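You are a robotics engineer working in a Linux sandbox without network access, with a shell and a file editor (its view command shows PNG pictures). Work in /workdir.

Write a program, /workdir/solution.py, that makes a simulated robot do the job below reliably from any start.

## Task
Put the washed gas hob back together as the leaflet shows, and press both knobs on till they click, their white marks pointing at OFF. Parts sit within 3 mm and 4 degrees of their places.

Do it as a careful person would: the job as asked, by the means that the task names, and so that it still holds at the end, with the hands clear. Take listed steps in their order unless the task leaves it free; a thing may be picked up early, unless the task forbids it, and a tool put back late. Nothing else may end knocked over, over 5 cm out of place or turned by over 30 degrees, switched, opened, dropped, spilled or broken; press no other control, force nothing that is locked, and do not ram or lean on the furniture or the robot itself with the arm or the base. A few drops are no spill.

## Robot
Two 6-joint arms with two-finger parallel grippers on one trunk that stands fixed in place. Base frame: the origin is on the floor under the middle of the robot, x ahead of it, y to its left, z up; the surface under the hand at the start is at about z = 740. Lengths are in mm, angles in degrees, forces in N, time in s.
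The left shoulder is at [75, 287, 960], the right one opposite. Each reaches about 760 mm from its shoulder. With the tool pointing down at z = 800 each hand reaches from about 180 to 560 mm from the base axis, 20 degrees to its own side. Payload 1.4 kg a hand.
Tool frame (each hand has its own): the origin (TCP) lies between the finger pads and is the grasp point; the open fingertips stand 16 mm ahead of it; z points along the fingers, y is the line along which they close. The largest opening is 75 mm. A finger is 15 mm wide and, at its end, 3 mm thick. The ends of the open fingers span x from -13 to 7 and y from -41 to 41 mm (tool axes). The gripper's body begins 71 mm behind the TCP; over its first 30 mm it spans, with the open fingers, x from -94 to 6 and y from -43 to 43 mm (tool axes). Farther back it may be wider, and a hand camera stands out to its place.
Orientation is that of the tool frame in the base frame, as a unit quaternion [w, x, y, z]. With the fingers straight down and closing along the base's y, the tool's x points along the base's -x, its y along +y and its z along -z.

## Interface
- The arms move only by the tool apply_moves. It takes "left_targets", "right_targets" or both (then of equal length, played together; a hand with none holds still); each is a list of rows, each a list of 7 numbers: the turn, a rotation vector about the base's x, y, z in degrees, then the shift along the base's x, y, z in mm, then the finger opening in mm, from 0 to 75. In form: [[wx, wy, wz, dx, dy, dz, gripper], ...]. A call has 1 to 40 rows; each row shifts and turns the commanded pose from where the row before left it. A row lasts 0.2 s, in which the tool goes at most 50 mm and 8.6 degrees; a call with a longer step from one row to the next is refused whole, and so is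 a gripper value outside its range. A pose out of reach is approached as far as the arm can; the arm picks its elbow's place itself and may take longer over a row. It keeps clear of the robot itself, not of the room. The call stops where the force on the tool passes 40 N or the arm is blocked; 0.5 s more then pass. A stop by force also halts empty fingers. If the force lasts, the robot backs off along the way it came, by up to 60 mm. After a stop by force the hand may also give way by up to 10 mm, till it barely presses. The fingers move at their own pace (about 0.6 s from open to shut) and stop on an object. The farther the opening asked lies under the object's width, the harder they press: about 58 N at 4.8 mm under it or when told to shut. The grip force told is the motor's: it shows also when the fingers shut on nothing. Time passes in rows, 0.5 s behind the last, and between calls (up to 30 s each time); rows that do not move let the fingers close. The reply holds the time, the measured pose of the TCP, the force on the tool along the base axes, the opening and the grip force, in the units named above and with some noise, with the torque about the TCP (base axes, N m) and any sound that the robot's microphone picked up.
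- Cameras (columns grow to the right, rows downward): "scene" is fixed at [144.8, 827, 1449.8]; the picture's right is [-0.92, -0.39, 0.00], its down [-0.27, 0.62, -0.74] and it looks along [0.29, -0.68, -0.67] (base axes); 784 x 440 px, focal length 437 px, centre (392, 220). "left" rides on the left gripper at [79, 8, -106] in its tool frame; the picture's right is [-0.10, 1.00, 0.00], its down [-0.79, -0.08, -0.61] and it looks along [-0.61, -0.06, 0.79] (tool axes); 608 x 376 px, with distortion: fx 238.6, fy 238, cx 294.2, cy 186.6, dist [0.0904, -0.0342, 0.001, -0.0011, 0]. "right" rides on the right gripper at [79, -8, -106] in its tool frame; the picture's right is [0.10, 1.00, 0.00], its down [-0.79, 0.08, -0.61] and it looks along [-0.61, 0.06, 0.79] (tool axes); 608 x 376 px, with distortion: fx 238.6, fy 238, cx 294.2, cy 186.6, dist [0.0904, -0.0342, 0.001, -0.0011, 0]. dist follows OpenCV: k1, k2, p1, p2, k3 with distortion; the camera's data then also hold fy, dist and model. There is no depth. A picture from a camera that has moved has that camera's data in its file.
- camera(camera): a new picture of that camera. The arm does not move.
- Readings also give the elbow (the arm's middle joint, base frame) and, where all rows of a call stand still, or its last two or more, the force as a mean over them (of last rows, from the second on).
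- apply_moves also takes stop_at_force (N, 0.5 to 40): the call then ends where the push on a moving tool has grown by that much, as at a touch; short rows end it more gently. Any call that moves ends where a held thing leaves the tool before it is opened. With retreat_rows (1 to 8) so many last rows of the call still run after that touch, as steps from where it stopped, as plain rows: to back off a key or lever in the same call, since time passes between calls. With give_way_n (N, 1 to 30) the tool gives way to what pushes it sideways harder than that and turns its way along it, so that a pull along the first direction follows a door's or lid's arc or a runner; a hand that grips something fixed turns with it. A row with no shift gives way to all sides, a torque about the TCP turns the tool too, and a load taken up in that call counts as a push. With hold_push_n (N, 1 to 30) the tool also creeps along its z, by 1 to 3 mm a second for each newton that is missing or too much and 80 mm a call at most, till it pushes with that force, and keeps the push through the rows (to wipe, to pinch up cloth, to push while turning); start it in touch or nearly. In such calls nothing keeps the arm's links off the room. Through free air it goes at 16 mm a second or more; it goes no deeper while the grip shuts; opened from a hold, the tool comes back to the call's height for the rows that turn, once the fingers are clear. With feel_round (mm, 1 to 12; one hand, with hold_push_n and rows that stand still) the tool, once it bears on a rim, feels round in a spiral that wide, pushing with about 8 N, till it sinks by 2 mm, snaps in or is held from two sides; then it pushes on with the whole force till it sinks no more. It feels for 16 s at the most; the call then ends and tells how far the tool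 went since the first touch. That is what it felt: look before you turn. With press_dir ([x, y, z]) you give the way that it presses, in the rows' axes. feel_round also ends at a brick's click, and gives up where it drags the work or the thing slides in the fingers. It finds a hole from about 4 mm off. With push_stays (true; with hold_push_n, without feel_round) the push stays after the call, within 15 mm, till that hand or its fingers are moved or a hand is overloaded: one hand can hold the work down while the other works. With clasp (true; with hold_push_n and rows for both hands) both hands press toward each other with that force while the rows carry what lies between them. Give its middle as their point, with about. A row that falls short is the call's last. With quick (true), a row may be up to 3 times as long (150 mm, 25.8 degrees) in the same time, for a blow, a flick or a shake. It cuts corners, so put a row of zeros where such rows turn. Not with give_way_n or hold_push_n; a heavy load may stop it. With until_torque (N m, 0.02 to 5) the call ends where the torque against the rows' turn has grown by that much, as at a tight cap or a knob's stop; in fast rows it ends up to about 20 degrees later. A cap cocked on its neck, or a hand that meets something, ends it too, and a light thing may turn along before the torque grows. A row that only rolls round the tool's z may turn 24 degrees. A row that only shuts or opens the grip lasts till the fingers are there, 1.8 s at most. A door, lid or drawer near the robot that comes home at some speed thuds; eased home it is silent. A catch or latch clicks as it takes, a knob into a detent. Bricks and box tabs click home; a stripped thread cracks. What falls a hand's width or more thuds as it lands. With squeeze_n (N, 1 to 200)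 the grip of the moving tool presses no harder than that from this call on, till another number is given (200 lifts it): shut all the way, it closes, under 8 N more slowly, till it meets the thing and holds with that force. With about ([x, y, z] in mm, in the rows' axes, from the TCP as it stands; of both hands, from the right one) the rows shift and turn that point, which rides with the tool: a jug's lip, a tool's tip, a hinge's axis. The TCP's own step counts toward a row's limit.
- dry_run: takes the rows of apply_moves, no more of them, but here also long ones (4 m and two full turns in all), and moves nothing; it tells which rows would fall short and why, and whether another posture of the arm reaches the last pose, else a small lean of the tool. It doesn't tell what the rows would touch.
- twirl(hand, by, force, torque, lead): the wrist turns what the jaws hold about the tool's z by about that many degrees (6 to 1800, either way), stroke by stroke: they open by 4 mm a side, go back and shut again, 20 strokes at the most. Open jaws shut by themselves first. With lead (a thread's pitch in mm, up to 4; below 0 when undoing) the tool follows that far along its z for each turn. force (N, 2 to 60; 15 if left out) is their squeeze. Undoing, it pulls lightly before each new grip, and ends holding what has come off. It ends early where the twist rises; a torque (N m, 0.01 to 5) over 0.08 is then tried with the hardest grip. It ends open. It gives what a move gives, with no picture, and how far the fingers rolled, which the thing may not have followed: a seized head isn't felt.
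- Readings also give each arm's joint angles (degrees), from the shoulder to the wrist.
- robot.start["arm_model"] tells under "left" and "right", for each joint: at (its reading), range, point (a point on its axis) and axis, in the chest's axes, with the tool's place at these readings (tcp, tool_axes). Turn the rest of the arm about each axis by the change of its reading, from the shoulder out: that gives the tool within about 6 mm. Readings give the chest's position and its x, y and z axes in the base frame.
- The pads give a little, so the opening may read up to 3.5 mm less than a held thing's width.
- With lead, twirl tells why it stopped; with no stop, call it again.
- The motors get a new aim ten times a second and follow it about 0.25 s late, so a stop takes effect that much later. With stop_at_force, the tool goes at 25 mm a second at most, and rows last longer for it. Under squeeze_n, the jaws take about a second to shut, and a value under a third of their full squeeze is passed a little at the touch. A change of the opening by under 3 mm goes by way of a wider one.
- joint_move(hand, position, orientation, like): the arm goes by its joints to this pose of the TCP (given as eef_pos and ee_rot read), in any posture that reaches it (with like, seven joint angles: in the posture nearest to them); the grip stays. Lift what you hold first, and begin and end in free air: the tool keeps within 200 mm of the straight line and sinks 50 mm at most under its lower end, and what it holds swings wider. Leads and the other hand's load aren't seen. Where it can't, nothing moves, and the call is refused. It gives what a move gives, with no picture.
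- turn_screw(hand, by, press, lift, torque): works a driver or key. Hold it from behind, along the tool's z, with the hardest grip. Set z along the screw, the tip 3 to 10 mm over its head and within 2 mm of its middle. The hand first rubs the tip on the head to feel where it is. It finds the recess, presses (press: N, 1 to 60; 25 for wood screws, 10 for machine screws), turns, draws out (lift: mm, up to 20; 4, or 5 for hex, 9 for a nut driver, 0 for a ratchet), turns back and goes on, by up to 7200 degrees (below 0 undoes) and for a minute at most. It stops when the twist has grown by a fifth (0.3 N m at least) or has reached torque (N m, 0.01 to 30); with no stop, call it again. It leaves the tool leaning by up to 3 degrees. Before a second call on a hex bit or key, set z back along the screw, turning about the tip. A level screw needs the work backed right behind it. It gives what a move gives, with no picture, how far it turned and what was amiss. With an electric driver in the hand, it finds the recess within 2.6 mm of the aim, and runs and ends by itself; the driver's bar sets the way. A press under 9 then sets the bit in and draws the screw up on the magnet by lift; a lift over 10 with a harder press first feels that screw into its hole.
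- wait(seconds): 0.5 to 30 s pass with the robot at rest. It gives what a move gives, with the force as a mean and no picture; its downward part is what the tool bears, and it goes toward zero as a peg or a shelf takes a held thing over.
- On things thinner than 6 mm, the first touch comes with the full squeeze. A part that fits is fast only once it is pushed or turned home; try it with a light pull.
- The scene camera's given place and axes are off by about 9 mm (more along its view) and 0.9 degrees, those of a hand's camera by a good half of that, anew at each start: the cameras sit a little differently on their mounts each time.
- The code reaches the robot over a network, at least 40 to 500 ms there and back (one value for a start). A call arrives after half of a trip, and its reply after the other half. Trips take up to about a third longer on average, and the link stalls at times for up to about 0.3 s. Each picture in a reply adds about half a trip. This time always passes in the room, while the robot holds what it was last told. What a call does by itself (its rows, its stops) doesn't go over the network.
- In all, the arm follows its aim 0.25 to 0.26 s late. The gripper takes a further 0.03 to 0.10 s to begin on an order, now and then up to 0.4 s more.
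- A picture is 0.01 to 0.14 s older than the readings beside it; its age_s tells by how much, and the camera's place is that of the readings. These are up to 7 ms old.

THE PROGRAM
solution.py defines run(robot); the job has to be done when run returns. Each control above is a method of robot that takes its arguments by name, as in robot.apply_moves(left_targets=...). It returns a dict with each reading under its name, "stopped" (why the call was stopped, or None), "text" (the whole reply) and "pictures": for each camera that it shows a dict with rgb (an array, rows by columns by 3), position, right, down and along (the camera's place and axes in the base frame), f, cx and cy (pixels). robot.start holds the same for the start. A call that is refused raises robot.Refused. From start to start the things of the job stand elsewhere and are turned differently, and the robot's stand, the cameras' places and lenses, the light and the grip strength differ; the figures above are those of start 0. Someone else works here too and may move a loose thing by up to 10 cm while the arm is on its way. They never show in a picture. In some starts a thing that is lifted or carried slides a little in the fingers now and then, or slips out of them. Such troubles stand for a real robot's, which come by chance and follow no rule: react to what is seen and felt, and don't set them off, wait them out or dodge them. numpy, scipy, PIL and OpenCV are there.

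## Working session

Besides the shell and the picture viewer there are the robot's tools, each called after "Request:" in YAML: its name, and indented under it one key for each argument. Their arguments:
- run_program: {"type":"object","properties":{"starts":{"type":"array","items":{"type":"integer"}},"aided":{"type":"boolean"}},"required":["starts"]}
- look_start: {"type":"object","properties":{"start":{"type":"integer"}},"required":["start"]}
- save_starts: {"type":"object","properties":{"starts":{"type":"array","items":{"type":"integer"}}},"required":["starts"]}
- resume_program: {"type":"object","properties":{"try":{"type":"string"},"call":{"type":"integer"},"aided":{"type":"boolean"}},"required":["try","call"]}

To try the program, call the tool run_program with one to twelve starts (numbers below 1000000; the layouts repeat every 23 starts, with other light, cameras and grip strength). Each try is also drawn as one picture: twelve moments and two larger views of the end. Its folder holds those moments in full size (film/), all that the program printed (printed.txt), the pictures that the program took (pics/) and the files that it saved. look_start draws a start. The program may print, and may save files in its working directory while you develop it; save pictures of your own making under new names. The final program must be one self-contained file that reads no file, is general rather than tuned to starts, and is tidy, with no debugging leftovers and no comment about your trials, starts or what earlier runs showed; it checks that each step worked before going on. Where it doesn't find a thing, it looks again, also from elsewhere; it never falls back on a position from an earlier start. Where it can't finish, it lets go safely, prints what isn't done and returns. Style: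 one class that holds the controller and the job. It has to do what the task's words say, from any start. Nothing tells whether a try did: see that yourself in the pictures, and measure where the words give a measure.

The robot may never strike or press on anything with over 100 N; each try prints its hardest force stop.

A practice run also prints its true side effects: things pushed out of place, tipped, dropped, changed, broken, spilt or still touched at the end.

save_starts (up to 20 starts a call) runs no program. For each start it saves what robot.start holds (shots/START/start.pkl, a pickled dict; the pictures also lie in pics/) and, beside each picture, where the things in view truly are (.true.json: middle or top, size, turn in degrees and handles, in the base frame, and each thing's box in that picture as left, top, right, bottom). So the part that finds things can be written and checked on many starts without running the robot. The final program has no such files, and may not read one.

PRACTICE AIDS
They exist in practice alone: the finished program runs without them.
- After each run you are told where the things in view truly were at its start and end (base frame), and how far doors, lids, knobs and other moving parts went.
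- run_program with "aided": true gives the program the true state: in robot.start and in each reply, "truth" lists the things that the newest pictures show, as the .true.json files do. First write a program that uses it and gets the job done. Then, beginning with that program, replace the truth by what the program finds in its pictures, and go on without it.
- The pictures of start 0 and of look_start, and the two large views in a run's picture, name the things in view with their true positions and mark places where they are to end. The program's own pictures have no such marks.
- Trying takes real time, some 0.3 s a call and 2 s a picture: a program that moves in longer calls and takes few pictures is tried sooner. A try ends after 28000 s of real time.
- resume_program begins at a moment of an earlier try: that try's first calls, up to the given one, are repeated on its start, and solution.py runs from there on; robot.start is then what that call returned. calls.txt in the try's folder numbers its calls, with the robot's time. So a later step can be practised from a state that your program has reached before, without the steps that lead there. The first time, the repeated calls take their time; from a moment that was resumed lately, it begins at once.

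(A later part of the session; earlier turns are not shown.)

```bash
cd /workdir && sed -n 262,490p dev/job.py
```

```text
    def place_camera(self, view):
        arm = view.arm
        view.camera, view.tool = self.camera_at(view, arm.calibration), inv(nudged(arm.mount, arm.calibration[MOUNT]))
        view.robot = [(fingers(round(arm.width * 2) / 2), view.tool), (HAND_BODY, view.tool), (BODY, inv(view.camera))]

    def scenery(self, view, but=None, hob=True):
        """The known things in a picture, with their poses in the camera."""
        arm, things = view.arm, list(view.robot)
        if hob:
            things.append((HOB, inv(view.camera) @ self.hob))
        for part in self.parts:
            if part is not but:
                place = view.tool @ arm.grip if part is arm.load else inv(view.camera) @ part.place
                things.append((part.kind.model, place))
        return things

    @staticmethod
    def expectation(arm, place_of):
        """A pose that depends on the calibration, and the information matrix of that forecast."""
        rates = jacobian(place_of, arm.calibration)
        return place_of(arm.calibration), np.linalg.inv(rates @ arm.doubt @ rates.T)

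    def learn(self, view, place_of, found, trust=1.0):
        """A Kalman update of the arm's calibration by a pose found in the picture."""
        arm, x, info = view.arm, view.arm.calibration, found.info * trust
        for _ in range(2):
            rates = jacobian(place_of, x)
            spreads = rates @ arm.doubt @ rates.T
            miss = offset(place_of(x), found.place) + rates @ (x - arm.calibration)
            x = arm.calibration + arm.doubt @ rates.T @ np.linalg.solve(spreads, miss)
        doubt = arm.doubt - arm.doubt @ rates.T @ np.linalg.solve(np.eye(6) + info @ spreads, info) @ rates @ arm.doubt
        arm.calibration, arm.doubt = x, (doubt + doubt.T) / 2
        self.place_camera(view)

    def calibrate_on_fingers(self, view):
        def tool_in_camera(x):
            return inv(nudged(view.arm.mount, x[MOUNT]))
        arm, model = view.arm, view.robot[0][0]
        place, prior = self.expectation(arm, tool_in_camera)
        if not arm.finger_sightings:
            tries = [fit(view, model, place, prior, [(HAND_BODY, start)], (16, 10, 6, 4, 3, 2), start)
                     for start in (inv(arm.mount @ pose(shift)) for shift in MOUNT_GUESSES)]
            view.tool = max(tries, key=lambda found: found.share).place
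        found = fit(view, model, place, prior, [(HAND_BODY, view.tool)], (6, 4, 3, 2), view.tool)
        if found.share > .6:
            self.learn(view, tool_in_camera, found, trust=.3)
            arm.finger_sightings += 1
        self.place_camera(view)

    def calibrate_on_hob(self, view):
        def hob_in_camera(x):
            return inv(self.camera_at(view, x)) @ self.hob
        arm, others = view.arm, self.scenery(view, hob=False)
        if self.hob is None and not self.discover_hob(view):
            return
        place, prior = self.expectation(arm, hob_in_camera)
        found = fit(view, HOB, place, prior, others, (4, 3, 2, 2) if arm.sightings > 5 else (9, 6, 4, 3, 2, 2))
        if found.share < .8 and arm.sightings < 6:
            tries = [fit(view, HOB, place, prior, others, start=guess) for guess in hob_guesses(view, others)
                     if np.linalg.norm(offset(place, guess)[3:]) < .5]
            found = max([found, *tries], key=lambda f: f.share * min(f.count, 150))
        elif found.share < .65 and found.seen > 90:
            doubt, arm.doubt = arm.doubt, arm.doubt + np.diag(SURPRISE ** 2)
            wider = fit(view, HOB, *self.expectation(arm, hob_in_camera), others, (12, 8, 5, 3, 2, 2))
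            found, arm.doubt = (wider, arm.doubt) if wider.share > max(found.share + .2, .7) else (found, doubt)
        view.hob = found
        if (found.share > .55 and found.count > 25) if arm.sightings > 3 else (found.share > .77 and found.count > 200):
            self.learn(view, hob_in_camera, found)
            arm.sightings += 1

    def discover_hob(self, view):
        tries = [fit(view, HOB, guess, spread(20, 6), view.robot) for guess in hob_guesses(view, view.robot)]
        tries = [found for found in tries if found.share > .77 and found.count > 200]
        if tries:
            seen = view.camera @ max(tries, key=lambda found: found.share).place
            self.hob = pose((*seen[:2, 3], TABLE + PLATE_HEIGHT), yaw=yaw_of(seen))
            self.front = self.hob @ pose(yaw=0 if self.hob[0, 1] > 0 else 180)
        return bool(tries)

    def track_hob(self, view):
        """Measures the hob anew after it has been moved: roughly at first, and then with its parts drawn along."""
        rough = [pose((x, y, 0), yaw=turn) for x, y in ((0, 0), (0, 12), (0, -12), (12, 0), (-12, 0))
                 for turn in range(-12, 13, 4)]
        for starts in (rough, [pose()]):
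            place, others = inv(view.camera) @ self.hob, self.scenery(view, hob=False)
            found = max((fit(view, HOB, place, SLID_ON_TABLE, others, (12, 8, 5, 3, 2, 2), place @ start)
                         for start in starts), key=lambda f: f.share)
            if found.share > .5 and found.count > 80:
                seen = view.camera @ found.place
                self.move_hob(pose((*seen[:2, 3], self.hob[2, 3]), yaw=yaw_of(seen)) @ inv(self.hob))
        self.hob_moved = found.share < .65 or found.count < 100

    def move_hob(self, change):
        change = pose(change[:3, 3], yaw=yaw_of(change))        # or rounding errors would feed on themselves
        self.hob, self.front = change @ self.hob, change @ self.front
        for part in self.parts:
            if part.seat is not None:
                part.place = change @ part.place

    def look_at(self, arm, point, distance=300, swing=0, tilt=12):
        """Takes a picture of a point from a pose that suits the arm, swung round the point by about so many degrees."""
        outward = np.degrees(np.arctan2(*(point - arm.shoulder)[1::-1]))
        choices = np.array([(a, t) for a in range(-50, 51, 10) for t in range(-16, 57, 8)])
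        back = pose(-apply(arm.mount, FREE_SIGHT * distance))
        tools = [pose(point, facing(outward + a, t)) @ back for a, t in choices]
        costs = self.strain(arm, tools, point, 120) / 3 + (((choices - [swing, tilt]) / [14, 10]) ** 2).sum(1)
        if np.isinf(costs.min()):
            return None
        arm.opening = 75
        self.travel(arm, tools[costs.argmin()])
        return self.look(arm)

    def survey(self):
        """Lets each arm find the hob and learn its own errors on it from several sides, and then finds the parts."""
        for arm in self.arms:
            self.park(arm)
        views = []
        for arm in self.arms:
            self.sight_hob(arm)
            for i, (x, y, z, distance, swing, tilt) in enumerate(SURVEY):
                view = self.look_at(arm, apply(self.front, (x * -arm.side, y, z)), distance, swing * arm.side, tilt)
                if i < 3 and arm is self.arms[0]:
                    self.anchor(arm)
                elif i >= 3:
                    views.append(view)
        self.home = self.front
        self.collect(views, KINDS)

    def sight_hob(self, arm):
        for x, y in ((560, 50), (660, 30), (460, 50), (560, -60), (560, 150), (660, -60), (460, -60)):
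            point = np.array([x, y * arm.side, TABLE + PLATE_HEIGHT])
            if self.hob is None:
                self.look_at(arm, point - [40, 0, 0], 380, 15 * arm.side, 20)
            else:
                self.look_at(arm, point + (self.hob[:3, 3] - [560, 0, point[2]]), 330, 15 * arm.side, 20)
            if arm.sightings:
                return
        raise RuntimeError("the hob is not to be seen")

    def anchor(self, arm):
        """Shifts and turns the hob's assumed pose, so that this arm's shoulder comes to stand where it is meant to."""
        base = arm.calibration[BASE]
        change = pose(arm.shoulder) @ inv(pose(arm.shoulder + [*base[:2], 0], yaw=np.degrees(base[5])))
        self.move_hob(change)
        base[:] = offset(pose(arm.shoulder), change @ nudged(pose(arm.shoulder), base))

    def examine(self, view, kind, place, others, prior=LYING_FLAT, reaches=(5, 3, 2, 2), start=None, known=False):
        """Fits a part near this pose in the camera; the result's quality is 0 where it can't be that part."""
        found = fit(view, kind.model, place, prior, others, reaches, start)
        if not kind.period:
            found.place = found.place @ pose(yaw=-yaw_of(inv(place) @ found.place))
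        whole = len(visible_edges(view, kind.model, found.place, ()).points)
        found.quality = 0.0
        if known and found.count >= 10 or found.count >= 20 and colour_fits(view, kind, found.place, others):
            if kind.model is not KNOB or mark_fits(view, found.place):
                found.quality = found.share * min(found.seen / whole / .7, 1)
        return found

    def sight(self, view, slope, kind, place, span, others):
        """Looks for a part within span of this pose in the camera, turned in any way."""
        turns = {0: [0], 90: range(-40, 50, 10), 360: range(0, 360, 45)}[kind.period]
        score, place = max((scan(view, slope, kind.model, place @ pose(yaw=turn), span) for turn in turns),
                           key=lambda result: result[0])
        if score < .25:
            return SimpleNamespace(place=place, quality=0.0)
        if kind.period == 360:
            place = max((scan(view, slope, kind.model, place @ pose(yaw=turn), 6) for turn in range(0, 360, 12)),
                        key=lambda result: result[0])[1]
        ends = (0, 180) if kind.period == 360 else (0,)
        return clearest(self.examine(view, kind, place @ pose(yaw=turn), others) for turn in ends)

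    def sightings(self, view, kind, level):
        """All places on a level plane where the picture seems to show a part of this kind."""
        others = self.scenery(view, hob=level == TABLE)
        slope, eye = slopes(view, others, kind.brass), view.camera[:3, 3]
        rows, columns = view.grey.shape
        uv = np.array([(u, v) for u in range(44, columns, 87) for v in range(40, rows - 80, 70)])
        for ray in np.c_[unbend(view, uv), np.ones(len(uv))] @ view.camera[:3, :3].T:
            at = eye + ray * (eye[2] - level) / max(-ray[2], .01)
            distance = np.linalg.norm(at - eye)
            if distance < 460:
                span = .16 * distance ** 2 / (eye[2] - level)
                found = self.sight(view, slope, kind, inv(view.camera) @ pose(at), span, others)
                place = view.camera @ found.place
                x, y = apply(inv(self.front), place[:3, 3])[:2]
                on_hob = (np.abs([x, y]) < HOB_HALF).all()
                on_table = abs(x) < 580 and y < (280 if abs(x) > 200 else 125) and not on_hob
                if (on_table and found.quality > .5) if level == TABLE else (on_hob and found.quality > .65):
                    quality = found.quality * share_in_frame(view, kind.model, found.place) - distance / 3000
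                    if quality > .2:
                        yield SimpleNamespace(kind=kind, place=place, seat=None, flat=level == TABLE, quality=quality)

    def collect(self, views, kinds, levels=(TABLE,), earlier=()):
        """Adds the missing parts, the clearest first, from what these pictures show and from an earlier list."""
        seen = [part for view in views if view for kind in kinds if self.missing(kind) for level in levels
                for part in self.sightings(view, kind, level)]
        for part in earlier:
            part.quality *= .8
        for part in sorted([*seen, *earlier], key=lambda part: -part.quality):
            if self.missing(part.kind) and self.is_free(part.kind, part.place, share=.7):
                self.parts.append(part)
                self.wall = min(self.wall, part.place[1, 3] - min(part.kind.radius, 70) - 10)

    def measure(self, views, kind, place):
        """Fits a part that may lie anyhow to several pictures at once, beginning at this pose."""
        infos, qualities = np.zeros((len(views), 6, 6)), np.zeros(len(views))
        for reaches in ((8, 5, 3), (5, 3, 2), (2, 2)):
            for i, view in enumerate(views):
                prior = spread(12, 12) + (infos.sum(0) - infos[i]) / 2
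                found = self.examine(view, kind, inv(view.camera) @ place, self.scenery(view), prior, reaches)
                place, infos[i], qualities[i] = view.camera @ found.place, found.info, found.quality
            if qualities.max() < .35:
                break
        points = apply(place, kind.model.points)
        sunk = (self.ground(points) - points[:, 2]).max()
        quality, place = qualities.mean() - max(sunk - 1.5, 0) / 12, levelled(kind, place)
        if any(np.linalg.norm((part.place - place)[:3, 3]) < 12 and part.kind.name[-3:] == kind.name[-3:]
               for part in self.parts):
            quality = 0.0       # it is another part, and a known one
        flat = lean_of(place) < 1 and abs(place[2, 3] - TABLE) < 4
        return SimpleNamespace(kind=kind, place=place, seat=None, flat=flat, quality=quality)

    def ground(self, points):
        """The height of the table or of the hob's plate at these points."""
        return TABLE + PLATE_HEIGHT * (np.abs(apply(inv(self.hob), points)[..., :2]) < HOB_HALF - 6).all(-1)

    def fallen(self, view, kind, near, span):
        """For each of a range of leans, the poses in which the picture best shows a part close to this point."""
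```

```bash
cd /workdir && sed -n 490,712p dev/job.py
```

```text
        """For each of a range of leans, the poses in which the picture best shows a part close to this point."""
        slope = slopes(view, view.robot, kind.brass)
        for model, place in self.scenery(view)[len(view.robot):]:       # the edges of known things don't count
            edges = visible_edges(view, model, place, ())
            for u, v in pixels(view, flatten(place, edges.points, edges.tangents)[0]):
                cv2.circle(slope, (round(u), round(v)), 2, 0, -1)
        levels = [inv(view.camera) @ pose((*near[:2], TABLE + share * PLATE_HEIGHT)) for share in (0, .5, 1, 1.5)]
        leans = np.arange(0, 49, 12) if kind.radius > 50 else np.arange(0, 91 if kind.model is BEZEL else 181, 22.5)
        for lean in leans:
            finds = [scan(view, slope, kind.model, at @ place, span) for place in tumbles(kind, lean) for at in levels]
            for _, place in sorted(finds, key=lambda find: -find[0])[:27 // len(leans)]:
                yield view.camera @ place

    def missing(self, kind):
        return len(kind.seats) - sum(part.kind is kind for part in self.parts)

    def is_free(self, kind, place, but=None, share=1.0):
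        """Whether a part of this kind would lie clear of the loose parts here, by this share of their two radii."""
        return all(np.linalg.norm((part.place - place)[:2, 3]) / share
                   > min(part.kind.radius, 75) + min(kind.radius, 75)
                   for part in self.parts if part is not but and part.seat is None)

    def view_of(self, point, swing):
        return self.look_at(min(self.arms, key=lambda arm: np.linalg.norm(arm.shoulder - point)), point, 300, swing)

    def search_near(self, kind, near):
        """Looks from three sides for a part that has been moved or has fallen, and may lie anyhow."""
        near = np.array([*near[:2], self.ground(near)])
        views = [view for view in (self.view_of(near, swing) for swing in (30, -30, 0)) if view]
        for view, span in zip(views[::-1], (80, 130, 130)):
            guesses = [part.place for level in (TABLE, TABLE + PLATE_HEIGHT) for part in self.sightings(view, kind, level)]
            part = clearest(self.measure([view, *(other for other in views if other is not view)], kind, place)
                            for place in [*guesses, *self.fallen(view, kind, near, span)])
            if part.quality > .45:
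                return self.parts.append(part)
        self.collect(views, [kind])

    def search(self, kind):
        """Looks for a missing part: round its last place, then everywhere, taking stock of all loose parts anew."""
        if self.lost_at is not None:
            self.search_near(kind, self.lost_at)
        for swing, outward, away in ((20, 60, -50), (-20, -40, 50), (0, 70, 20)):
            if self.missing(kind):
                views = [self.view_of(apply(self.front, ((x + outward) * side, y + away, z)), swing * side)
                         for side in (1, -1) for x, y, z, *_ in SURVEY[2:]]
                loose = [part for part in self.parts if part.seat is None and part.flat]
                self.parts = [part for part in self.parts if part.seat is not None or not part.flat]
                self.collect(views, KINDS, (TABLE, TABLE + PLATE_HEIGHT), loose)
        if self.missing(kind):
            raise RuntimeError(f"a {kind.name} is not to be found")

    def forget(self, part):
        """Drops a part that has gone from the list, so that it is searched for."""
        self.parts = [other for other in self.parts if other is not part]
        self.lost_at = part.place[:3, 3]

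    def track(self, view, part, span=10):
        """Measures a lying part anew, and tells whether it could, since the robot itself may be in the way."""
        if view is None or share_in_sight(view, part.kind.model, inv(view.camera) @ part.place, view.robot[-1:]) < .5:
            return False
        others, place = self.scenery(view, but=part), inv(view.camera) @ part.place
        found = self.examine(view, part.kind, place, others, LYING_FLAT if part.flat else LYING_ANYHOW, known=True)
        if found.quality < .6:
            again = self.sight(view, slopes(view, view.robot, part.kind.brass), part.kind, place, span, others)
            found = clearest([found, again])
            if part.flat and part.kind.brass:
                found.quality *= self.overturned(view, part.kind, place, others) < max(found.quality + .2, .6)
        if found.quality < .35:
            self.forget(part)
            raise RuntimeError(f"the {part.kind.name} is not where it was")
        part.place = view.camera @ found.place
        return True

    def overturned(self, view, kind, place, others):
        """How well the picture shows a part lying upside down about this pose in the camera."""
        place = place @ pose((0, 0, kind.height), rot([np.pi, 0, 0]))
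        return clearest(self.examine(view, kind, place @ pose((x, y, 0)), others, reaches=(8, 5, 3, 2, 2), known=True)
                        for x in (-6, 0, 6) for y in (-6, 0, 6)).quality

    def track_load(self, view):
        """Measures how the held part sits in the fingers; it may have slid between the pads or turned about them."""
        arm, kind = view.arm, view.arm.load.kind
        others, place = self.scenery(view, but=arm.load), view.tool @ arm.first_grip

        def moved(x):
            return nudged(pose(PAD), x) @ inv(pose(PAD)) @ arm.first_grip

        rates = jacobian(moved, np.zeros(6))
        steady, loose = (np.linalg.inv(rates @ np.linalg.inv(give) @ rates.T)
                         for give in (spread(.6, 1.2), spread((3, .7, 4), (3, 8, 3))))
        found = self.examine(view, kind, place, others, steady, start=view.tool @ arm.grip, known=True)
        if found.quality < .85 * arm.best_quality:
            starts = [view.tool @ moved(np.array([x, 0, z, 0, np.radians(turn), 0]))
                      for x, z, turn in ((0, 0, 0), (0, 5, 0), (4, 3, 0), (-4, 3, 0), (0, 0, 10), (0, 0, -10))]
            slid = clearest(self.examine(view, kind, place, others, loose, (9, 6, 4, 3, 2, 2), start, known=True)
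                            for start in starts)
            # A gleaming part looks nearer than it is, so a slide upward needs better proof.
            risen = view.camera[2, :3] @ (apply(slid.place @ inv(arm.first_grip), PAD) - apply(view.tool, PAD))
            if slid.quality > max(found.quality + np.interp(risen, [.5, 3], [.12, .4]), .5):
                found, arm.first_grip = slid, inv(view.tool) @ slid.place
        if found.quality > .4:
            arm.grip, arm.best_quality = inv(view.tool) @ found.place, max(found.quality, .95 * arm.best_quality)

    # ------------------------------------------------------------ planning

    def grasp_costs(self, part, stand, any_bearing=False, tilts=TILTS):
        """The strain of each grasp of the part standing at this pose, by arm, grip, tilt and bearing."""
        kind = part.kind
        costs = np.full((2, len(kind.grips), len(tilts), len(BEARINGS)), np.inf)
        for a, arm in enumerate(self.arms):
            outward = np.degrees(np.arctan2(*(stand[:3, 3] - arm.shoulder)[1::-1]))
            usable = np.abs(wrap(yaw_of(stand) + BEARINGS - outward)) < 110
            if kind.period == 90 and not any_bearing:
                usable &= BEARINGS % 90 == 0
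            for g, grip in enumerate(kind.grips):
                tools = [grasp_pose(kind, stand, bearing, tilt, grip) for tilt in tilts for bearing in BEARINGS[usable]]
                strains = self.strain(arm, tools, stand[:3, 3], kind.opening, part)
                costs[a, g][:, usable] = strains.reshape(len(tilts), -1)
        return costs + ((tilts[:, None] - 12) / 35) ** 2

    def pick_costs(self, part, stand, tilts=TILTS):
        """The same for the place where the part is; grasps like those already tried there cost more."""
        costs = self.grasp_costs(part, stand, tilts=tilts)
        for a, azimuth, tilt in self.tried:
            costs[a] += 4 * np.exp(-(wrap(yaw_of(stand) + BEARINGS - azimuth) / 20) ** 2
                                   - ((tilts[:, None] - tilt) / 15) ** 2)
        return costs

    def free_spots(self, part):
        """Level places where the part can be laid down for a while."""
        spots = [place for radius, place in self.spots if radius > part.kind.radius - 15]
        spots += [self.hob @ pose((0, SPINDLES[0][1], 0))] * int(part.kind.radius < 35)
        spots = [spot for spot in spots if self.is_free(part.kind, spot, but=part, share=1.2)]
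        return [pose(spot[:3, 3]) for spot in spots + [part.place] * int(part.flat)]

    def choose(self, part, stand, options, tilts=TILTS):
        """The best of these options, each a site and its costs by arm, grip, tilt, bearing and the way to the site."""
        costs, site = min(options, key=lambda option: option[0].min(), default=(np.array(np.inf), None))
        if np.isinf(costs.min()):
            raise RuntimeError(f"no grasp brings the {part.kind.name} to its place")
        a, g, t, b, *way = np.unravel_index(costs.argmin(), costs.shape)
        self.tried.append((a, yaw_of(stand) + BEARINGS[b], tilts[t]))
        return SimpleNamespace(arm=self.arms[a], stand=stand, site=site, way=way, cost=costs.min(),
                               tool=grasp_pose(part.kind, stand, BEARINGS[b], tilts[t], part.kind.grips[g]))

    def plan(self, part, seat):
        """Chooses the grasp and the part's next pose: its seat, or a spot from which it can be gripped better."""
        kind, count, part.place = part.kind, len(BEARINGS), levelled(part.kind, part.place)
        turned = (np.arange(count)[:, None] + np.arange(count)) % count

        def carries(start, end):
            return start[..., None] + end[..., turned]      # by arm, grip, tilt, bearing and turn

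        still_to_turn = np.where(BEARINGS % (kind.period or 10) == 0, 0, np.inf)
        here, there = self.pick_costs(part, part.place), self.grasp_costs(part, seat)
        there += np.maximum(-5 - TILTS[:, None], 0) / 7       # leaning back, the camera judges heights badly
        options = [(carries(here, there) + still_to_turn, seat)]
        if options[0][0].min() > RELAY_COST + 2:
            for spot in self.free_spots(part):
                between = self.grasp_costs(part, spot, any_bearing=True)
                onward = (carries(between, there).min((0, 1, 2, 3)) + still_to_turn[turned]).min(1)
                options.append((carries(here, between) + onward + RELAY_COST, spot))
        plan = self.choose(part, part.place, options)
        plan.target = plan.site @ pose(yaw=BEARINGS[plan.way[0]])
        return plan

    def plan_righting(self, part):
        """Chooses a grasp across an overturned part, and a tilt of the hand that lays it down nearest to upright.

        A part that is upside down comes to lie on its side at first.
        """
        kind, tilts = part.kind, np.arange(-46, 51, 6)
        middle = apply(part.place, (0, 0, kind.tip + 5))
        stand = pose((*middle[:2], max(middle[2] - 7, underside(kind, part.place) + 1.5) - kind.tip))
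        ahead, across, up = np.array([part.place[:3, 2] @ rot([0, 0, b]) for b in np.radians(BEARINGS)]).T
        leans = wrap((np.degrees(np.arctan2(ahead, up)) + tilts[:, None])[..., None] - tilts)
        here = self.pick_costs(part, stand, tilts) + np.where(np.abs(across) < .1, 0, np.inf)
        here = here[..., None] + np.interp(np.abs(leans), [10, 45, 90, 100, 110], [0, 3, 20, 26, 100])
        spots = [lifted(spot, kind.width / 2 - kind.tip - 5) for spot in self.free_spots(part)]
        options = [(here[..., None] + self.grasp_costs(part, spot, tilts=tilts)[:, :, None, None], spot) for spot in spots]
        plan = self.choose(part, stand, options, tilts)
        tool = grasp_pose(kind, plan.site, BEARINGS[plan.way[1]], tilts[plan.way[0]], kind.grips[0])
        target = tool @ inv(plan.tool) @ part.place
        plan.target = lifted(target, self.ground(target[:3, 3]) - underside(kind, target))
        return plan

    # ------------------------------------------------------------ handling

    @staticmethod
    def is_gripped(arm, part):
        return max(part.kind.width - 5, 1.5) < arm.width < part.kind.width + 3

    def pick(self, part, plan):
        arm, kind, planned, pads = plan.arm, part.kind, part.place, apply(plan.tool, PAD)

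        def grasp(height=0.0):
            moved = part.place @ inv(planned)
            return pose(apply(moved, pads) + height * plan.stand[:3, 2], yaw=yaw_of(moved)) @ pose(-pads) @ plan.tool

        def follow(view, span):
            seen = self.track(view, part, span)
            change = inv(planned) @ part.place
            if np.linalg.norm(change[:3, 3]) > 20 or abs(yaw_of(change)) > 12:
                raise RuntimeError(f"the {kind.name} lies elsewhere than planned")
            return seen

        def hover():
            arm.opening = kind.opening
            self.travel(arm, grasp(over + 28))

        over = apply(inv(plan.stand) @ planned, kind.model.points)[:, 2].max() - kind.tip
        hover()
        if not follow(self.look(arm), 25):
            follow(self.look_at(arm, part.place[:3, 3], 260), 25)
            hover()
        self.drive(arm, [self.reachable(arm, grasp(over + 10))], pace=8)
        self.drive(arm, [self.reachable(arm, grasp())], pace=8)
        ahead = np.zeros(3)     # a miss that keeps coming back is made up for
        for step in range(9):
            follow(self.look(arm), 10)
            miss = (self.tool(arm) - grasp())[:3, 3]
            if abs(miss[2]) > 1.3 + .3 * step or np.hypot(*miss[:2]) > 4:
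                ahead = np.clip(ahead - .4 * miss * (step > 1), -8, 8)
```

```bash
cd /workdir && cat dev/models.py dev/debug.py dev/sm dev/lg dev/build.py
```

```text
from geo import *
# ---------------------------------------------------------------- the hob and its parts

TABLE, PLATE_HEIGHT = 740.0, 51.0
HOB_HALF = np.array([190.0, 122.5])

# The hob's frame: the origin in the middle of its plate, x to the right and y to the back, as in the leaflet.
BURNERS = [(-93.0, 36.0), (93.0, 36.0)]
SPINDLES = [(-93.0, -86.0), (93.0, -86.0)]
SOCKETS = np.array([(x + 66 * i, y + 66 * j) for x, y in BURNERS for i, j in ((1, 1), (-1, 1), (-1, -1), (1, -1))])
HOB = solid(box(PLATE, (-187, 187), (-120, 120), (-39, 0), pitch=9),
            *[lathe(METAL, [(24, 0), (24, 17.5), (22.5, 19), (bore + 1, 19), (bore, 18), (bore, 0)], at, (2, 3, 5))
              for at, bore in zip(BURNERS, (16.2, 11.55))],
            *[lathe(BLACK, [(9.3, 0), (9.3, 6.4), (5.1, 6.4), (5.1, 0)], at) for at in SOCKETS],
            *[lathe([METAL, METAL, BRASS, BRASS], [(12.4, 0), (11, 7), (3, 7), (3, 21.7), (0, 21.7)], at)
              for at in SPINDLES])

RING = solid(lathe([BLACK, BLACK, GLOSS, BLACK, GLOSS, BLACK],
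                   [(25.1, 0), (51.7, 0), (56, 16), (52.8, 16), (48.9, 3), (25.1, 3), (25.1, 0)], faint=(6,)))
BEZEL = solid(lathe(METAL, [(13, 0), (20, 0), (19, 9), (13, 9), (13, 0)], faint=(0,)))
KNOB = solid(lathe(BLACK, [(0, 0), (16.85, 0), (15.7, 17.35), (0, 17.35)]),
             hull(BLACK, [(i * x, j * y, z) for i in (1, -1) for j in (1, -1) for x, y, z in (
                 (5.35, 13.7, 17.35), (4.15, 14.9, 17.35),
                 (5.35, 13.7, 28.6), (4.15, 14.9, 28.6), (4.15, 13.7, 29.8))], pitch=1.5),
             box(WHITE, (-2.15, 2.15), (1.9, 13.65), (29.25, 30), pitch=1.2))
SUPPORT = solid(*[body for yaw in range(0, 360, 90) for body in (
    box(BLACK, (-69.6, 69.6), (62.3, 69.6), (25.4, 33.6), yaw, pitch=4),
    box(BLACK, (-3, 3), (34.6, 69.3), (35.3, 49.5), yaw),
    lathe(BLACK, [(0, 0), (2.5, 0), (3.9, 2), (3.9, 25.4)], apply(pose(yaw=yaw), (66, 66, 0))[:2], faint=(3,)))])


def crown(radius, spigot, bore):
    profile = [(bore, 0), (spigot, 0), (spigot, 8.2), (radius, 8.2), (radius, 19), (bore, 19), (bore, 0)]
    return solid(lathe(BRASS, profile, faint=(0, 2)))


def cap(radius, spigot):
    profile = [(0, 0), (spigot, 0), (spigot, 7.1), (radius, 7.1), (radius, 14.8), (.6 * radius, 15.8), (0, 16.5)]
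    return solid(lathe(BLACK, profile, faint=(2, 5)))


def kind(name, model, weight, seats, level, engage, width, tip, grips=((0, 0, 0),), period=0):
    """One kind of part, with its weight in newtons.

    seats, level: where its underside belongs, in the hob's frame.
    engage: how far above that it first meets its seat.
    width, tip, grips: its width between the fingers, how high the fingertips stand over its underside,
        and the spots where it can be gripped (ahead and to the left of its middle, as the hand faces; the hand's roll).
    period: the turn after which it looks the same; 0 for a round part.
    """
    return SimpleNamespace(name=name, model=model, weight=weight, seats=[pose((*at, level)) for at in seats],
                           engage=engage, width=width, tip=tip, grips=grips, period=period, brass="crown" in name,
                           height=model.points[:, 2].max(), radius=np.hypot(*model.points[:, :2].T).max(),
                           opening=min(width + (22 if width > 10 else 16), 75))


KINDS = [
    kind("drip ring", RING, 1.1, BURNERS, 0, 19, 3.5, 5.5, grips=((0, 51.4, -15), (0, -51.4, 15))),
    kind("large burner crown", crown(29, 15.2, 12.7), 1.5, BURNERS[:1], 11, 8, 58, 7),
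    kind("small burner crown", crown(22, 10.5, 8.4), 1.0, BURNERS[1:], 11, 8, 44, 9.7),
    kind("large burner cap", cap(29.3, 12), 1.6, BURNERS[:1], 23, 7, 59, 7.8),
    kind("small burner cap", cap(22.3, 7.6), 1.0, BURNERS[1:], 23, 7, 45, 7.8),
    kind("pan support", SUPPORT, 4.4, BURNERS, 0, 6.5, 6, 32, grips=((-47, 0, 0),), period=90),
    kind("knob bezel", BEZEL, 0.3, SPINDLES, 0, 7, 40, 1.5),
    kind("hob knob", KNOB, 0.4, SPINDLES, 9, 13, 33, 6.5, period=360),
]
STEPS = [(kind, index) for kind in KINDS for index in range(len(kind.seats))]


def underside(kind, place):
    """How high the lowest point of a part at this pose is."""
    return apply(place, kind.model.points)[:, 2].min()


def levelled(kind, place):
    """The pose made level, unless the part leans markedly."""
    return pose(place[:3, 3], yaw=yaw_of(place)) if np.radians(lean_of(place)) * kind.radius < 4 else place


def tumbles(kind, lean):
    """The ways in which a part may lie with its axis so many degrees off the vertical, as poses on the origin."""
    count = int(np.sin(np.radians(lean)) * (30 if kind.radius > 50 else 16)) + 1
    for way in np.linspace(0, 2 * np.pi, count, endpoint=False):
        tipped = pose(turn=rot(np.radians(lean) * np.array([np.cos(way), np.sin(way), 0])))
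        for yaw in {0: [0], 90: range(-40, 50, 10), 360: range(0, 180, 45)}[kind.period]:
            place = tipped @ pose(-kind.model.centre, yaw=yaw)
            yield lifted(place, -underside(kind, place))


def hob_guesses(view, others):
    """Poses of the hob in the camera that would explain eight dark spots as its sockets."""
    camera, spots = view.camera, dark_spots(view, others)
    rays = np.c_[spots, np.ones(len(spots))] @ camera[:3, :3].T
    flat = (rays[:, 0] + 1j * rays[:, 1]) * (camera[2, 3] - TABLE - PLATE_HEIGHT) / np.maximum(-rays[:, 2], .05)
    sockets, matches = SOCKETS @ [1, 1j], {}
    for i, j in np.argwhere(np.abs(np.abs(flat[:, None] - flat) - 135) < 35):
        for k in range(4):
            laid = flat[i] + (sockets - sockets[k]) * (flat[j] - flat[i]) / (sockets[(k + 1) % 4] - sockets[k])
            gaps = np.abs(laid[:, None] - flat)
            nearest = tuple(np.where(gaps.min(1) < 20, gaps.argmin(1), -1))
            matches[nearest] = max(np.maximum(1 - (gaps.min(1) / 25) ** 2, 0).sum(), matches.get(nearest, 0))
    guesses = []
    for nearest in map(np.array, sorted(matches, key=matches.get, reverse=True)[:4]):
        if (nearest >= 0).sum() >= 4:
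            points = np.c_[SOCKETS, np.full(8, 4.0)][nearest >= 0]
            _, turn, at = cv2.solvePnP(points, spots[nearest[nearest >= 0]], np.eye(3), None, flags=cv2.SOLVEPNP_SQPNP)
            guess = pose(at.ravel(), rot(turn.ravel()))
            guesses += [guess, guess @ pose((0, 2 * BURNERS[0][1], 0), yaw=180)]
    return guesses


def mark_fits(view, place):
    """Whether the picture allows a knob's white mark to be on that end of its bar where this pose has it."""
    p = apply(place, [[(x, end * y, 30) for x in (-1, 0, 1) for y in (5, 8, 11)] for end in (1, -1)])
    here, opposite = sample(view.grey, pixels(view, p[..., :2] / p[..., 2:])).mean(1)
    return here > opposite - 10 or inv(place)[2, 3] < 50


def colour_fits(view, kind, place, others):
    """Whether the picture shows this kind's colour where the part would be."""
    if kind.model is SUPPORT:
        return True
    steps = np.linspace(-1.5, 1.5, 21) * kind.radius
    p = apply(place, kind.model.centre) + [(x, y, 0) for x in steps for y in steps]
    xy = p[:, :2] / np.maximum(p[:, 2:], 1)
    xy = xy[in_frame(view, pixels(view, xy))]
    own, other = cast_all([(kind.model, place)], xy)[0], cast_all(others, xy)[0]
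    if (own < other).sum() < 5 or np.isinf(own).sum() < 5:
        return False
    rgb = sample(view.rgb, pixels(view, xy)[None])[0]
    red, green, blue = np.median(rgb[own < other], axis=0) / np.percentile(rgb[np.isinf(own)], 70, axis=0)
    if kind.model is BEZEL and green < .4 or kind.model is KNOB and green > .55:
        return False
    return kind.brass == (red - blue > .16 * (red + blue) + .03)
"""Development wrapper: logs, overlays, checkpoints."""
import sys,pickle,time,traceback,os,json
sys.path.insert(0,'/workdir/dev')
import job
from job import *
from util import draw
np.set_printoptions(precision=1,suppress=True,linewidth=200)
class Spy:
    def __init__(s,robot): s.r=robot; s.n=0; s.start=robot.start; s.Refused=robot.Refused; s.truth=None; s.t=0; s.last=None; s.log=None
    def __getattr__(s,k):
        f=getattr(s.r,k)
        def g(**a):
            r=f(**a); s.n+=1; s.truth=r.get('truth') or s.truth; s.t=r.get('t',s.t)
            if k=='camera': s.pic=r['pictures'][a['camera']]
            else:
                s.last=r
                ex=[l for l in r['text'].split('\n') if not l.startswith(('t:','left_','right_','chest','stops so far','left joints','right joints'))]
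                if ex and s.log: s.log('  REPLY',ex)
            return r
        return g
def d6(a,b):
    d=offset(a,b); return '[%.1f %.1f %.1f | %.1f %.1f %.1f]'%(*d[:3],*np.degrees(d[3:]))
class Dbg(HobAssembly):
    KEEP=True
    def new_arm(s,*a): return None if s.resumed else super().new_arm(*a)
    def __init__(s,robot,resume=None):
        s.resumed=resume; s.target=None; s.stop=None; s.f=open('log.txt','w'); s.t0=time.time(); s.nv=0; s.rec=[]; os.makedirs('v',exist_ok=True); s.quiet=False
        robot=Spy(robot); robot.log=s.log; super().__init__(robot)
        if resume: s.restore('/workdir/runs/%s/v/state%d.pkl'%resume,resume[1])
    def log(s,*a): print('%d %.0f'%(s.robot.n,s.robot.t),*a,file=s.f,flush=True)
    def look(s,arm):
        x0=arm.calibration.copy(); v=super().look(arm); s.nv+=1; v.n=s.nv; s.view=v
        h=getattr(v,'hob',None)
        inn=d6(true_tool(arm,v.q,x0),true_tool(arm,v.q,arm.calibration))
        s.log('look',v.n,arm.name,'hob',h and '%.2f %d'%(h.share,h.count),'innov',inn)
        if s.KEEP:
            cv2.imwrite('v/%03d.png'%v.n,np.asarray(s.robot.pic['rgb'])[...,::-1])
            pickle.dump(dict(lens={k:w for k,w in s.robot.pic.items() if k!='rgb'},camera=v.camera,tool=v.tool,width=arm.width,hob=s.hob,arm=arm.name,q=v.q,play=arm.play,truth=s.robot.truth,
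                parts=[(KINDS.index(p.kind) if False else [k.name for k in KINDS].index(p.kind.name),v.camera@v.tool@arm.grip if p is arm.load else p.place,p is arm.load,p.seat) for p in s.parts]),open('v/%03d.pkl'%v.n,'wb'))
        return v
    def drive(s,arm,w,pace=24,free=True):
        a=s.tool(arm); q0=arm.q; b0=arm.bias; super().drive(arm,w,pace,free); s.rec.append(dict(n=s.robot.n,side=arm.side,q0=q0,w=w,bias=b0,aim=inverse(0,arm.command),q=arm.q,pace=pace,free=free,load=arm.load and arm.load.kind.name,at=arm.load and arm.grip[:3,3])); g=true_tool(arm,w[-1],arm.calibration)
        if pace<18: s.log('  drive' if free else '  press',(g-a)[:3,3],'err',(s.tool(arm)-g)[:3,3],'bias',np.degrees(arm.bias),*(() if free else ('F',np.array(s.robot.last[arm.name+'_ft_force']))))
    def trim(s,arm,frame,shift,turn=None):
        s.log('  trim',shift,turn and round(turn,1)); super().trim(arm,frame,shift,turn)
    def cross(s,arm,goal):
        super().cross(arm,goal); s.log('  cross',arm.name,goal[:3,3],'err',(s.tool(arm)-goal)[:3,3])
    def set_fingers(s,arm,o):
        a=s.tool(arm); super().set_fingers(arm,o); s.log('  fingers',o,arm.width,'moved',(s.tool(arm)-a)[:3,3])
    def examine(s,view,kind,place,others,*a,**k):
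        f=super().examine(view,kind,place,others,*a,**k)
        s.ex=getattr(s,'ex',[])[-8:]+[f]
        if not s.quiet: s.log('  examine',kind.name,'q %.2f share %.2f n %d'%(f.quality,f.share,f.count),d6(place,f.place))
        return f
    def collect(s,*a,**k):
        s.quiet=True; t=time.time(); n=len(s.parts); super().collect(*a,**k); s.quiet=False
        for p in s.parts[n:]: s.log('  found',p.kind.name,p.place[:3,3],'yaw %.0f q %.2f'%(yaw_of(p.place),p.quality))
        s.log('collect %.1fs'%(time.time()-t),'missing',[k.name for k in KINDS if s.missing(k)])
    def choose(s,part,stand,*a):
        p=super().choose(part,stand,*a); _,az,tilt=s.tried[-1]
        s.log('PLAN',part.kind.name,p.arm.name,'lean %.0f'%lean_of(part.place),'tilt',tilt,'az %.0f'%wrap(az),'cost %.1f'%p.cost,'to',p.site[:3,3],p.way); return p
    def plan_righting(s,part):
        p=super().plan_righting(part); s.log('RIGHTING to lean %.0f'%lean_of(p.target)); return p
    def measure(s,*a):
        s.quiet=True; f=super().measure(*a); s.quiet=False; s.cands.append(f); return f
    def sightings(s,*a):
        q=s.quiet; s.quiet=True; r=list(super().sightings(*a)); s.quiet=q; return r
    def search_near(s,kind,near):
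        s.cands=[]; t=time.time(); c=time.process_time(); n=s.nv; super().search_near(kind,near)
        T=[t for t in s.robot.truth or [] if t['name']==kind.name]; T=T and min(T,key=lambda t:np.hypot(*(np.array(t['centre'])-near)[:2]))
        s.log('NEAR',kind.name,'views',n+1,s.nv,'near',near,'truth',T and (T['centre'],T['tilt']),'cpu %.0f'%(time.process_time()-c),'missing' if s.missing(kind) else 'found')
        last=None
        for f in sorted(s.cands,key=lambda f:-f.quality)[:12]:
            c=apply(f.place,(0,0,kind.height/2))
            if last is None or np.abs(last-[*c,lean_of(f.place)/3]).max()>2: s.log('   CAND q %.2f'%f.quality,c,'lean %.0f'%lean_of(f.place),'flat'*int(f.flat))
            last=np.array([*c,lean_of(f.place)/3])
    def track_load(s,view):
        arm=view.arm; g=arm.grip; g0=arm.first_grip; s.quiet=True; s.ex=[]; super().track_load(view); s.quiet=False
        s.log('  load q','%.2f'%s.ex[0].quality,'%.2f'%max([0]+[f.quality for f in s.ex[1:]]),'SLID' if g0 is not arm.first_grip else '',d6(g0,arm.grip),'' if s.target is None else 'off '+d6(s.target,s.tool(arm)@arm.grip))
    def insert(s,arm,target):
        s.target=target; s.log('PUT',arm.load.kind.name,True)
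        if s.drops and (arm.load.kind.name,s.index) not in s.dropped: s.dropped.add((arm.load.kind.name,s.index)); s.armed=True
        super().insert(arm,target); s.target=None
    drops=None; armed=False; dropped=set(); rng=np.random.default_rng(1)
    def send(s,arm,aims):
        if s.armed and arm.load is not None:
            s.armed=False; share=s.rng.uniform(*s.drops); super().send(arm,aims[:max(int(share*len(aims)),2)])
            s.log('DROP',arm.load.kind.name,'%.2f'%share,(s.tool(arm)@arm.grip)[:3,3]); s.set_fingers(arm,arm.width+8); s.set_fingers(arm,0)
            raise RuntimeError('dropped on purpose')
        super().send(arm,aims)
    def lay_down(s,arm,target):
        s.target=target; s.log('PUT',arm.load.kind.name,False); super().lay_down(arm,target); s.target=None
    def press_home(s,arm):
        r=super().press_home(arm); s.log('PRESSED',r,s.robot.last.get(arm.name+'_mean force')); return r
    def recover(s,arm):
        s.log('RECOVER',arm.name,arm.load and arm.load.kind.name,arm.width); super().recover(arm)
    fails=0
    def search(s,kind):
        s.save(); s.log('SEARCH',kind.name,s.lost_at)
        if s.fails>=1: raise KeyboardInterrupt
        s.fails+=1; super().search(kind); s.fails=0
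    def advance(s,kind,index):
        s.legs+=1
        if s.legs>8: raise KeyboardInterrupt
        s.save()
        try: return super().advance(kind,index)
        except RuntimeError as e: s.log('TROUBLE',e); raise
    def draw_near(s):
        s.save(); s.log('DRAW_NEAR')
        try: return super().draw_near()
        except RuntimeError as e: s.log('TROUBLE',e); raise
    def walk_hob(s,*a):
        s.save(); s.log('WALK',a[1],d6(s.front,a[0]))
        try: return super().walk_hob(*a)
        except RuntimeError as e: s.log('TROUBLE',e); raise
    def move_hob(s,c):
        super().move_hob(c); l=s.robot.last
        if s.home is not None: s.log('  hob',s.hob[:2,3],'%.1f'%yaw_of(s.hob),*[(np.array(l[a.name+'_ft_force']),a.width,np.degrees(inverse(0,a.command)-a.q),s.tool(a)[:3,3]) for a in s.arms if not a.parked])
    def pick(s,part,plan):
        s.target=None; super().pick(part,plan)
    def is_seated(s,arm,part,target):
        r=super().is_seated(arm,part,target); s.log('SEATED',part.kind.name,r,d6(target,part.place)); return r
    def install(s,kind,index):
        s.index=index; s.legs=0; s.save(); s.log('INSTALL',kind.name,index,'real %.0f cpu %.0f'%(time.time()-s.t0,time.process_time())); pickle.dump(s.rec,open('rec.pkl','wb'))
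        if s.stop in ((kind.name,index),kind.name): raise KeyboardInterrupt
        return super().install(kind,index)
    def save(s):
        names=[k.name for k in KINDS]
        st=dict(arms=[{k:v for k,v in vars(a).items()} for a in s.arms],parts=[{**vars(p),'kind':names.index(p.kind.name)} for p in s.parts],hob=s.hob,front=s.front,spots=s.spots,wall=s.wall,home=s.home,lost_at=s.lost_at)
        if all(a.load is None for a in s.arms): pickle.dump(st,open('v/state%d.pkl'%s.robot.n,'wb'))
    def restore(s,path,n):
        st=pickle.load(open(path,'rb')); s.robot.n=n
        s.arms=[SimpleNamespace(**{'finger_sightings':9,'astray':False,**a}) for a in st['arms']]; s.parts=[SimpleNamespace(**{'flat':p['seat'] is None,**p,'kind':KINDS[p['kind']]}) for p in st['parts']]
        s.hob,s.front,s.spots,s.wall=st['hob'],st['front'],st['spots'],st.get('wall',-460); s.lost_at=st.get('lost_at'); s.home=st.get('home',s.front); s.home=s.home@pose(yaw=0 if s.home[0,1]>0 else 180)
def verdict(truth,first):
    hob=[t for t in truth if t['name']=='gas hob'][0]; H=pose(hob['centre'],yaw=hob['yaw']); h0=[t for t in first if t['name']=='gas hob'][0]
    Z={'drip ring':798,'large burner crown':811,'small burner crown':811,'large burner cap':822,'small burner cap':822,'pan support':815,'knob bezel':794,'hob knob':814}
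    bad=[]; worst=[0,0]; n=0
    for t in truth:
        k=[k for k in KINDS if k.name==t['name']]
        if not k: continue
        k=k[0]; n+=1; p=apply(inv(H),t['centre']); d=min(np.hypot(*(p-s[:3,3])[:2]) for s in k.seats); a=abs(wrap(t['yaw']-hob['yaw'],k.period)) if k.period else 0
        worst=[max(worst[0],d),max(worst[1],a)]
        if d>3.4 or abs(t['centre'][2]-Z[k.name])>1 or a>4 or t['tilt']>3: bad.append((k.name,round(d,1),t['centre'][2]-Z[k.name],a,t['tilt']))
    return 'VERDICT %s n=%d worst %.1f mm %.0f deg hob moved %.0f mm %.0f deg'%(bad or 'OK',n,*worst,np.linalg.norm(np.subtract(hob['centre'],h0['centre'])),wrap(hob['yaw']-h0['yaw']))
def run(robot,stop=None,resume=None,drops=None,patch=None):
    cv2.setNumThreads(1); job.print=lambda *a:None
    d=Dbg(robot,resume); d.stop=stop; d.drops=drops; d.rng=np.random.default_rng(int(abs(robot.start['left_eef_pos'][0])*10))
    if resume:
        d.survey=lambda:None; del STEPS[:sum(p.seat is not None for p in d.parts)]
    if patch: patch(d)
    try: d.run()
    except KeyboardInterrupt: pass
    except Exception: d.log(traceback.format_exc()); print(traceback.format_exc()[-600:])
    try: d.log(verdict(robot.camera(camera='scene')['truth'],robot.start['truth']))
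    except Exception as x: d.log('VERDICT none',repr(x))
    d.log('END real %.0fs cpu %.0f'%(time.time()-d.t0,time.process_time())); pickle.dump(d.rec,open('rec.pkl','wb'))
    for a in d.arms: d.log(a.name,np.degrees(a.calibration[:18]).round(2).tolist(),a.calibration[18:21],np.degrees(a.calibration[21:24]),a.calibration[24:27],a.calibration[36])
#!/bin/sh
# summary of a dev run
grep -E "DROP|NEAR|CAND|RIGHTING|PLAN|TROUBLE|SEATED.*False|VERDICT|END|Error|heard" /workdir/runs/$1/log.txt | grep -vE "${2:-zzzz}" | sed 's/np.int64//g; s/np.float64//g' | cut -c1-${3:-170}
#!/bin/bash
# lg RUN from to [exclude-regex]
awk -v a=$2 -v b=$3 '$1>=a && $1<=b' /workdir/runs/$1*/log.txt | grep -v "joints allow" | grep -Ev "${4:-^xxxx}" | sed -E 's/^([0-9]+) [0-9]+ +/\1 /; s/ +/ /g; s/\[ /[/g; s/ \]/]/g; s/-0\.0 /0 /g; s/0\.0 /0 /g' | cut -c1-${W:-130}
"""Concatenates the sources into the self-contained solution.py."""
import re
HEAD='''"""Puts a gas hob back together with two soft arms.

The hand cameras fit edge models of the hob and its parts to each picture. The hob also serves as the
calibration target that tells where each hand truly is. Every part is picked, lined up over its seat by
sight, lowered and checked, in the order of the leaflet; the knobs are pressed on till they click.
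Where the spindles lie out of reach, the hob is drawn nearer for the last steps and pushed back afterwards.
"""
'''
parts=[re.sub(r'^from (geo|arm|models) import \*\n','',open(f'/workdir/dev/{n}.py').read(),flags=re.M).strip('\n') for n in ('geo','models','arm','job')]
open('/workdir/solution.py','w').write(HEAD+'\n\n\n'.join(parts)+'\n')
```

```bash
cd /workdir && for r in 049_start323 049_start325 049_start327 049_start326; do echo == $r; dev/sm $r | tail -22; done
```

```text
== 049_start323
269 609 NEAR large burner cap views 97 99 near [638.5  46.  849.8] truth ([649.0, 54.0, 822.0], 0) cpu 26 found
269 609    CAND q 0.53 [772. -19. 821.] lean 0 
269 609    CAND q 0.46 [778.6   2.2 811.1] lean 62 
269 609    CAND q 0.45 [580.7  74.5 823.8] lean 90 
269 609    CAND q 0.37 [726.2 -89.6 826. ] lean 26 
269 609    CAND q 0.37 [726.1 -86.2 833.3] lean 154 
269 609    CAND q 0.37 [726.2 -88.3 827.8] lean 23 
269 609    CAND q 0.37 [598.4  61.3 801.8] lean 19 
269 609    CAND q 0.34 [573.2  69.1 827.3] lean 0 
269 609    CAND q 0.34 [704.  100.5 837.4] lean 119 
269 609    CAND q 0.33 [577.4  69.8 832.4] lean 161 
269 609    CAND q 0.33 [688.   11.4 843.9] lean 60 
269 609    CAND q 0.31 [698.  102.7 835.2] lean 64 
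269 609 TROUBLE no grasp brings the large burner cap to its place
271 639 TROUBLE no grasp brings the large burner cap to its place
273 643 TROUBLE no grasp brings the large burner cap to its place
275 648 TROUBLE no grasp brings the large burner cap to its place
277 652 TROUBLE no grasp brings the large burner cap to its place
279 657 TROUBLE no grasp brings the large burner cap to its place
281 662 TROUBLE no grasp brings the large burner cap to its place
283 667 VERDICT [('pan support', (238.0), -50.0, 4.0, 0), ('knob bezel', (77.5), -50.0, 0, 0), ('small burner cap', (249.6), -74.0, 0, 0), ('pan support', (273.5), -50.0,
283 667 END real 762s cpu 138
== 049_start325
428 1102 TROUBLE the fingers closed to 0.0 mm on the small burner cap
436 1119 NEAR small burner cap views 154 156 near [ 626.8 -162.7  811.1] truth ([518.0, -85.0, 822.0], 0) cpu 11 found
436 1119    CAND q 0.64 [671.8 -93.2 793.8] lean 75 
436 1119    CAND q 0.60 [ 668.4 -101.4  797. ] lean 107 
436 1119    CAND q 0.57 [ 670.8 -167.   794.3] lean 115 
436 1119    CAND q 0.55 [ 678.8 -159.8  789.1] lean 66 
436 1119    CAND q 0.54 [ 683.8 -158.5  786.6] lean 39 
436 1119    CAND q 0.51 [ 681.9 -155.   791.8] lean 139 
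436 1119    CAND q 0.50 [675.8 -99.5 798.6] lean 159 
436 1119    CAND q 0.50 [ 677.2 -162.8  790.1] lean 66 
436 1119    CAND q 0.49 [ 679.  -160.7  790.6] lean 89 
436 1119    CAND q 0.48 [681.8 -87.1 776.2] lean 0 
436 1119    CAND q 0.47 [ 664.8 -101.4  797.1] lean 179 
436 1119    CAND q 0.47 [ 690.5 -158.6  784.9] lean 172 
436 1119 TROUBLE no grasp brings the small burner cap to its place
438 1135 TROUBLE no grasp brings the small burner cap to its place
440 1140 TROUBLE no grasp brings the small burner cap to its place
442 1145 TROUBLE no grasp brings the small burner cap to its place
444 1151 TROUBLE no grasp brings the small burner cap to its place
446 1156 TROUBLE no grasp brings the small burner cap to its place
448 1162 VERDICT [('pan support', (267.3), -50.0, 16.0, 0), ('knob bezel', (138.8), -50.0, 0, 0), ('pan support', (274.8), -50.0, 26.0, 0), ('knob bezel', (97.8), -50.0, 
448 1162 END real 1292s cpu 291
== 049_start327
248 543 NEAR large burner cap views 88 90 near [621.7 167.7 851.7] truth ([626.0, 172.0, 822.0], 0) cpu 26 found
248 543    CAND q 0.54 [747.   61.5 798.5] lean 112 
248 543    CAND q 0.50 [699.1 183.6 833.2] lean 155 
248 543    CAND q 0.45 [732.8  78.5 809.1] lean 65 
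248 543    CAND q 0.42 [685.4 174.8 823.4] lean 0 
248 543    CAND q 0.41 [688.5 178.6 832.1] lean 22 
248 543    CAND q 0.40 [548.3 199.1 843.5] lean 90 
248 543    CAND q 0.39 [714.   71.6 829.9] lean 12 
248 543    CAND q 0.36 [718.5  69.3 827.6] lean 10 
248 543    CAND q 0.36 [703.2  79.7 837. ] lean 44 
248 543    CAND q 0.35 [655.8 191.1 841.4] lean 64 
248 543    CAND q 0.33 [703.6  81.9 831.1] lean 156 
248 543    CAND q 0.32 [727.2  90.5 817. ] lean 116 
248 543 TROUBLE no grasp brings the large burner cap to its place
250 573 TROUBLE no grasp brings the large burner cap to its place
252 577 TROUBLE no grasp brings the large burner cap to its place
254 582 TROUBLE no grasp brings the large burner cap to its place
256 586 TROUBLE no grasp brings the large burner cap to its place
258 591 TROUBLE no grasp brings the large burner cap to its place
260 597 TROUBLE no grasp brings the large burner cap to its place
264 621 VERDICT [('pan support', (274.8), -50.0, 33.0, 0), ('knob bezel', (124.0), -50.0, 0, 0), ('small burner cap', (281.8), -74.0, 0, 0), ('pan support', (258.7), -50.
264 621 END real 736s cpu 140
== 049_start326
326 781 NEAR large burner cap views 113 115 near [525.3  56.5 850.5] truth ([515.0, 88.0, 829.0], 0) cpu 26 found
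326 781    CAND q 0.51 [647.2  -1.2 826. ] lean 19 
326 781    CAND q 0.39 [623.3 -73.1 838.6] lean 67 
326 781    CAND q 0.36 [632.  -70.6 823.8] lean 93 
326 781    CAND q 0.34 [627.2 -80.7 830.6] lean 149 
326 781    CAND q 0.34 [470.5  82.1 817.1] lean 45 
326 781    CAND q 0.33 [621.1 -70.  839.5] lean 157 
326 781    CAND q 0.32 [618.3 -67.  836.3] lean 43 
326 781    CAND q 0.32 [617.9 -68.1 839.8] lean 143 
326 781    CAND q 0.32 [487.5  67.8 801.6] lean 0 
326 781    CAND q 0.32 [619.9 -69.8 835.1] lean 22 
326 781    CAND q 0.31 [621.  -73.6 833.1] lean 36 
326 781    CAND q 0.31 [618.2 -61.6 841.7] lean 138 
326 781 TROUBLE no grasp brings the large burner cap to its place
328 811 TROUBLE no grasp brings the large burner cap to its place
330 816 TROUBLE no grasp brings the large burner cap to its place
332 820 TROUBLE no grasp brings the large burner cap to its place
334 824 TROUBLE no grasp brings the large burner cap to its place
336 829 TROUBLE no grasp brings the large burner cap to its place
338 835 TROUBLE no grasp brings the large burner cap to its place
342 862 VERDICT [('large burner cap', (21.3), 7.0, 0, 0), ('pan support', (208.9), -50.0, 11.0, 0), ('knob bezel', (92.3), -50.0, 0, 0), ('small burner cap', (261.6), -74
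342 862 END real 936s cpu 196
```

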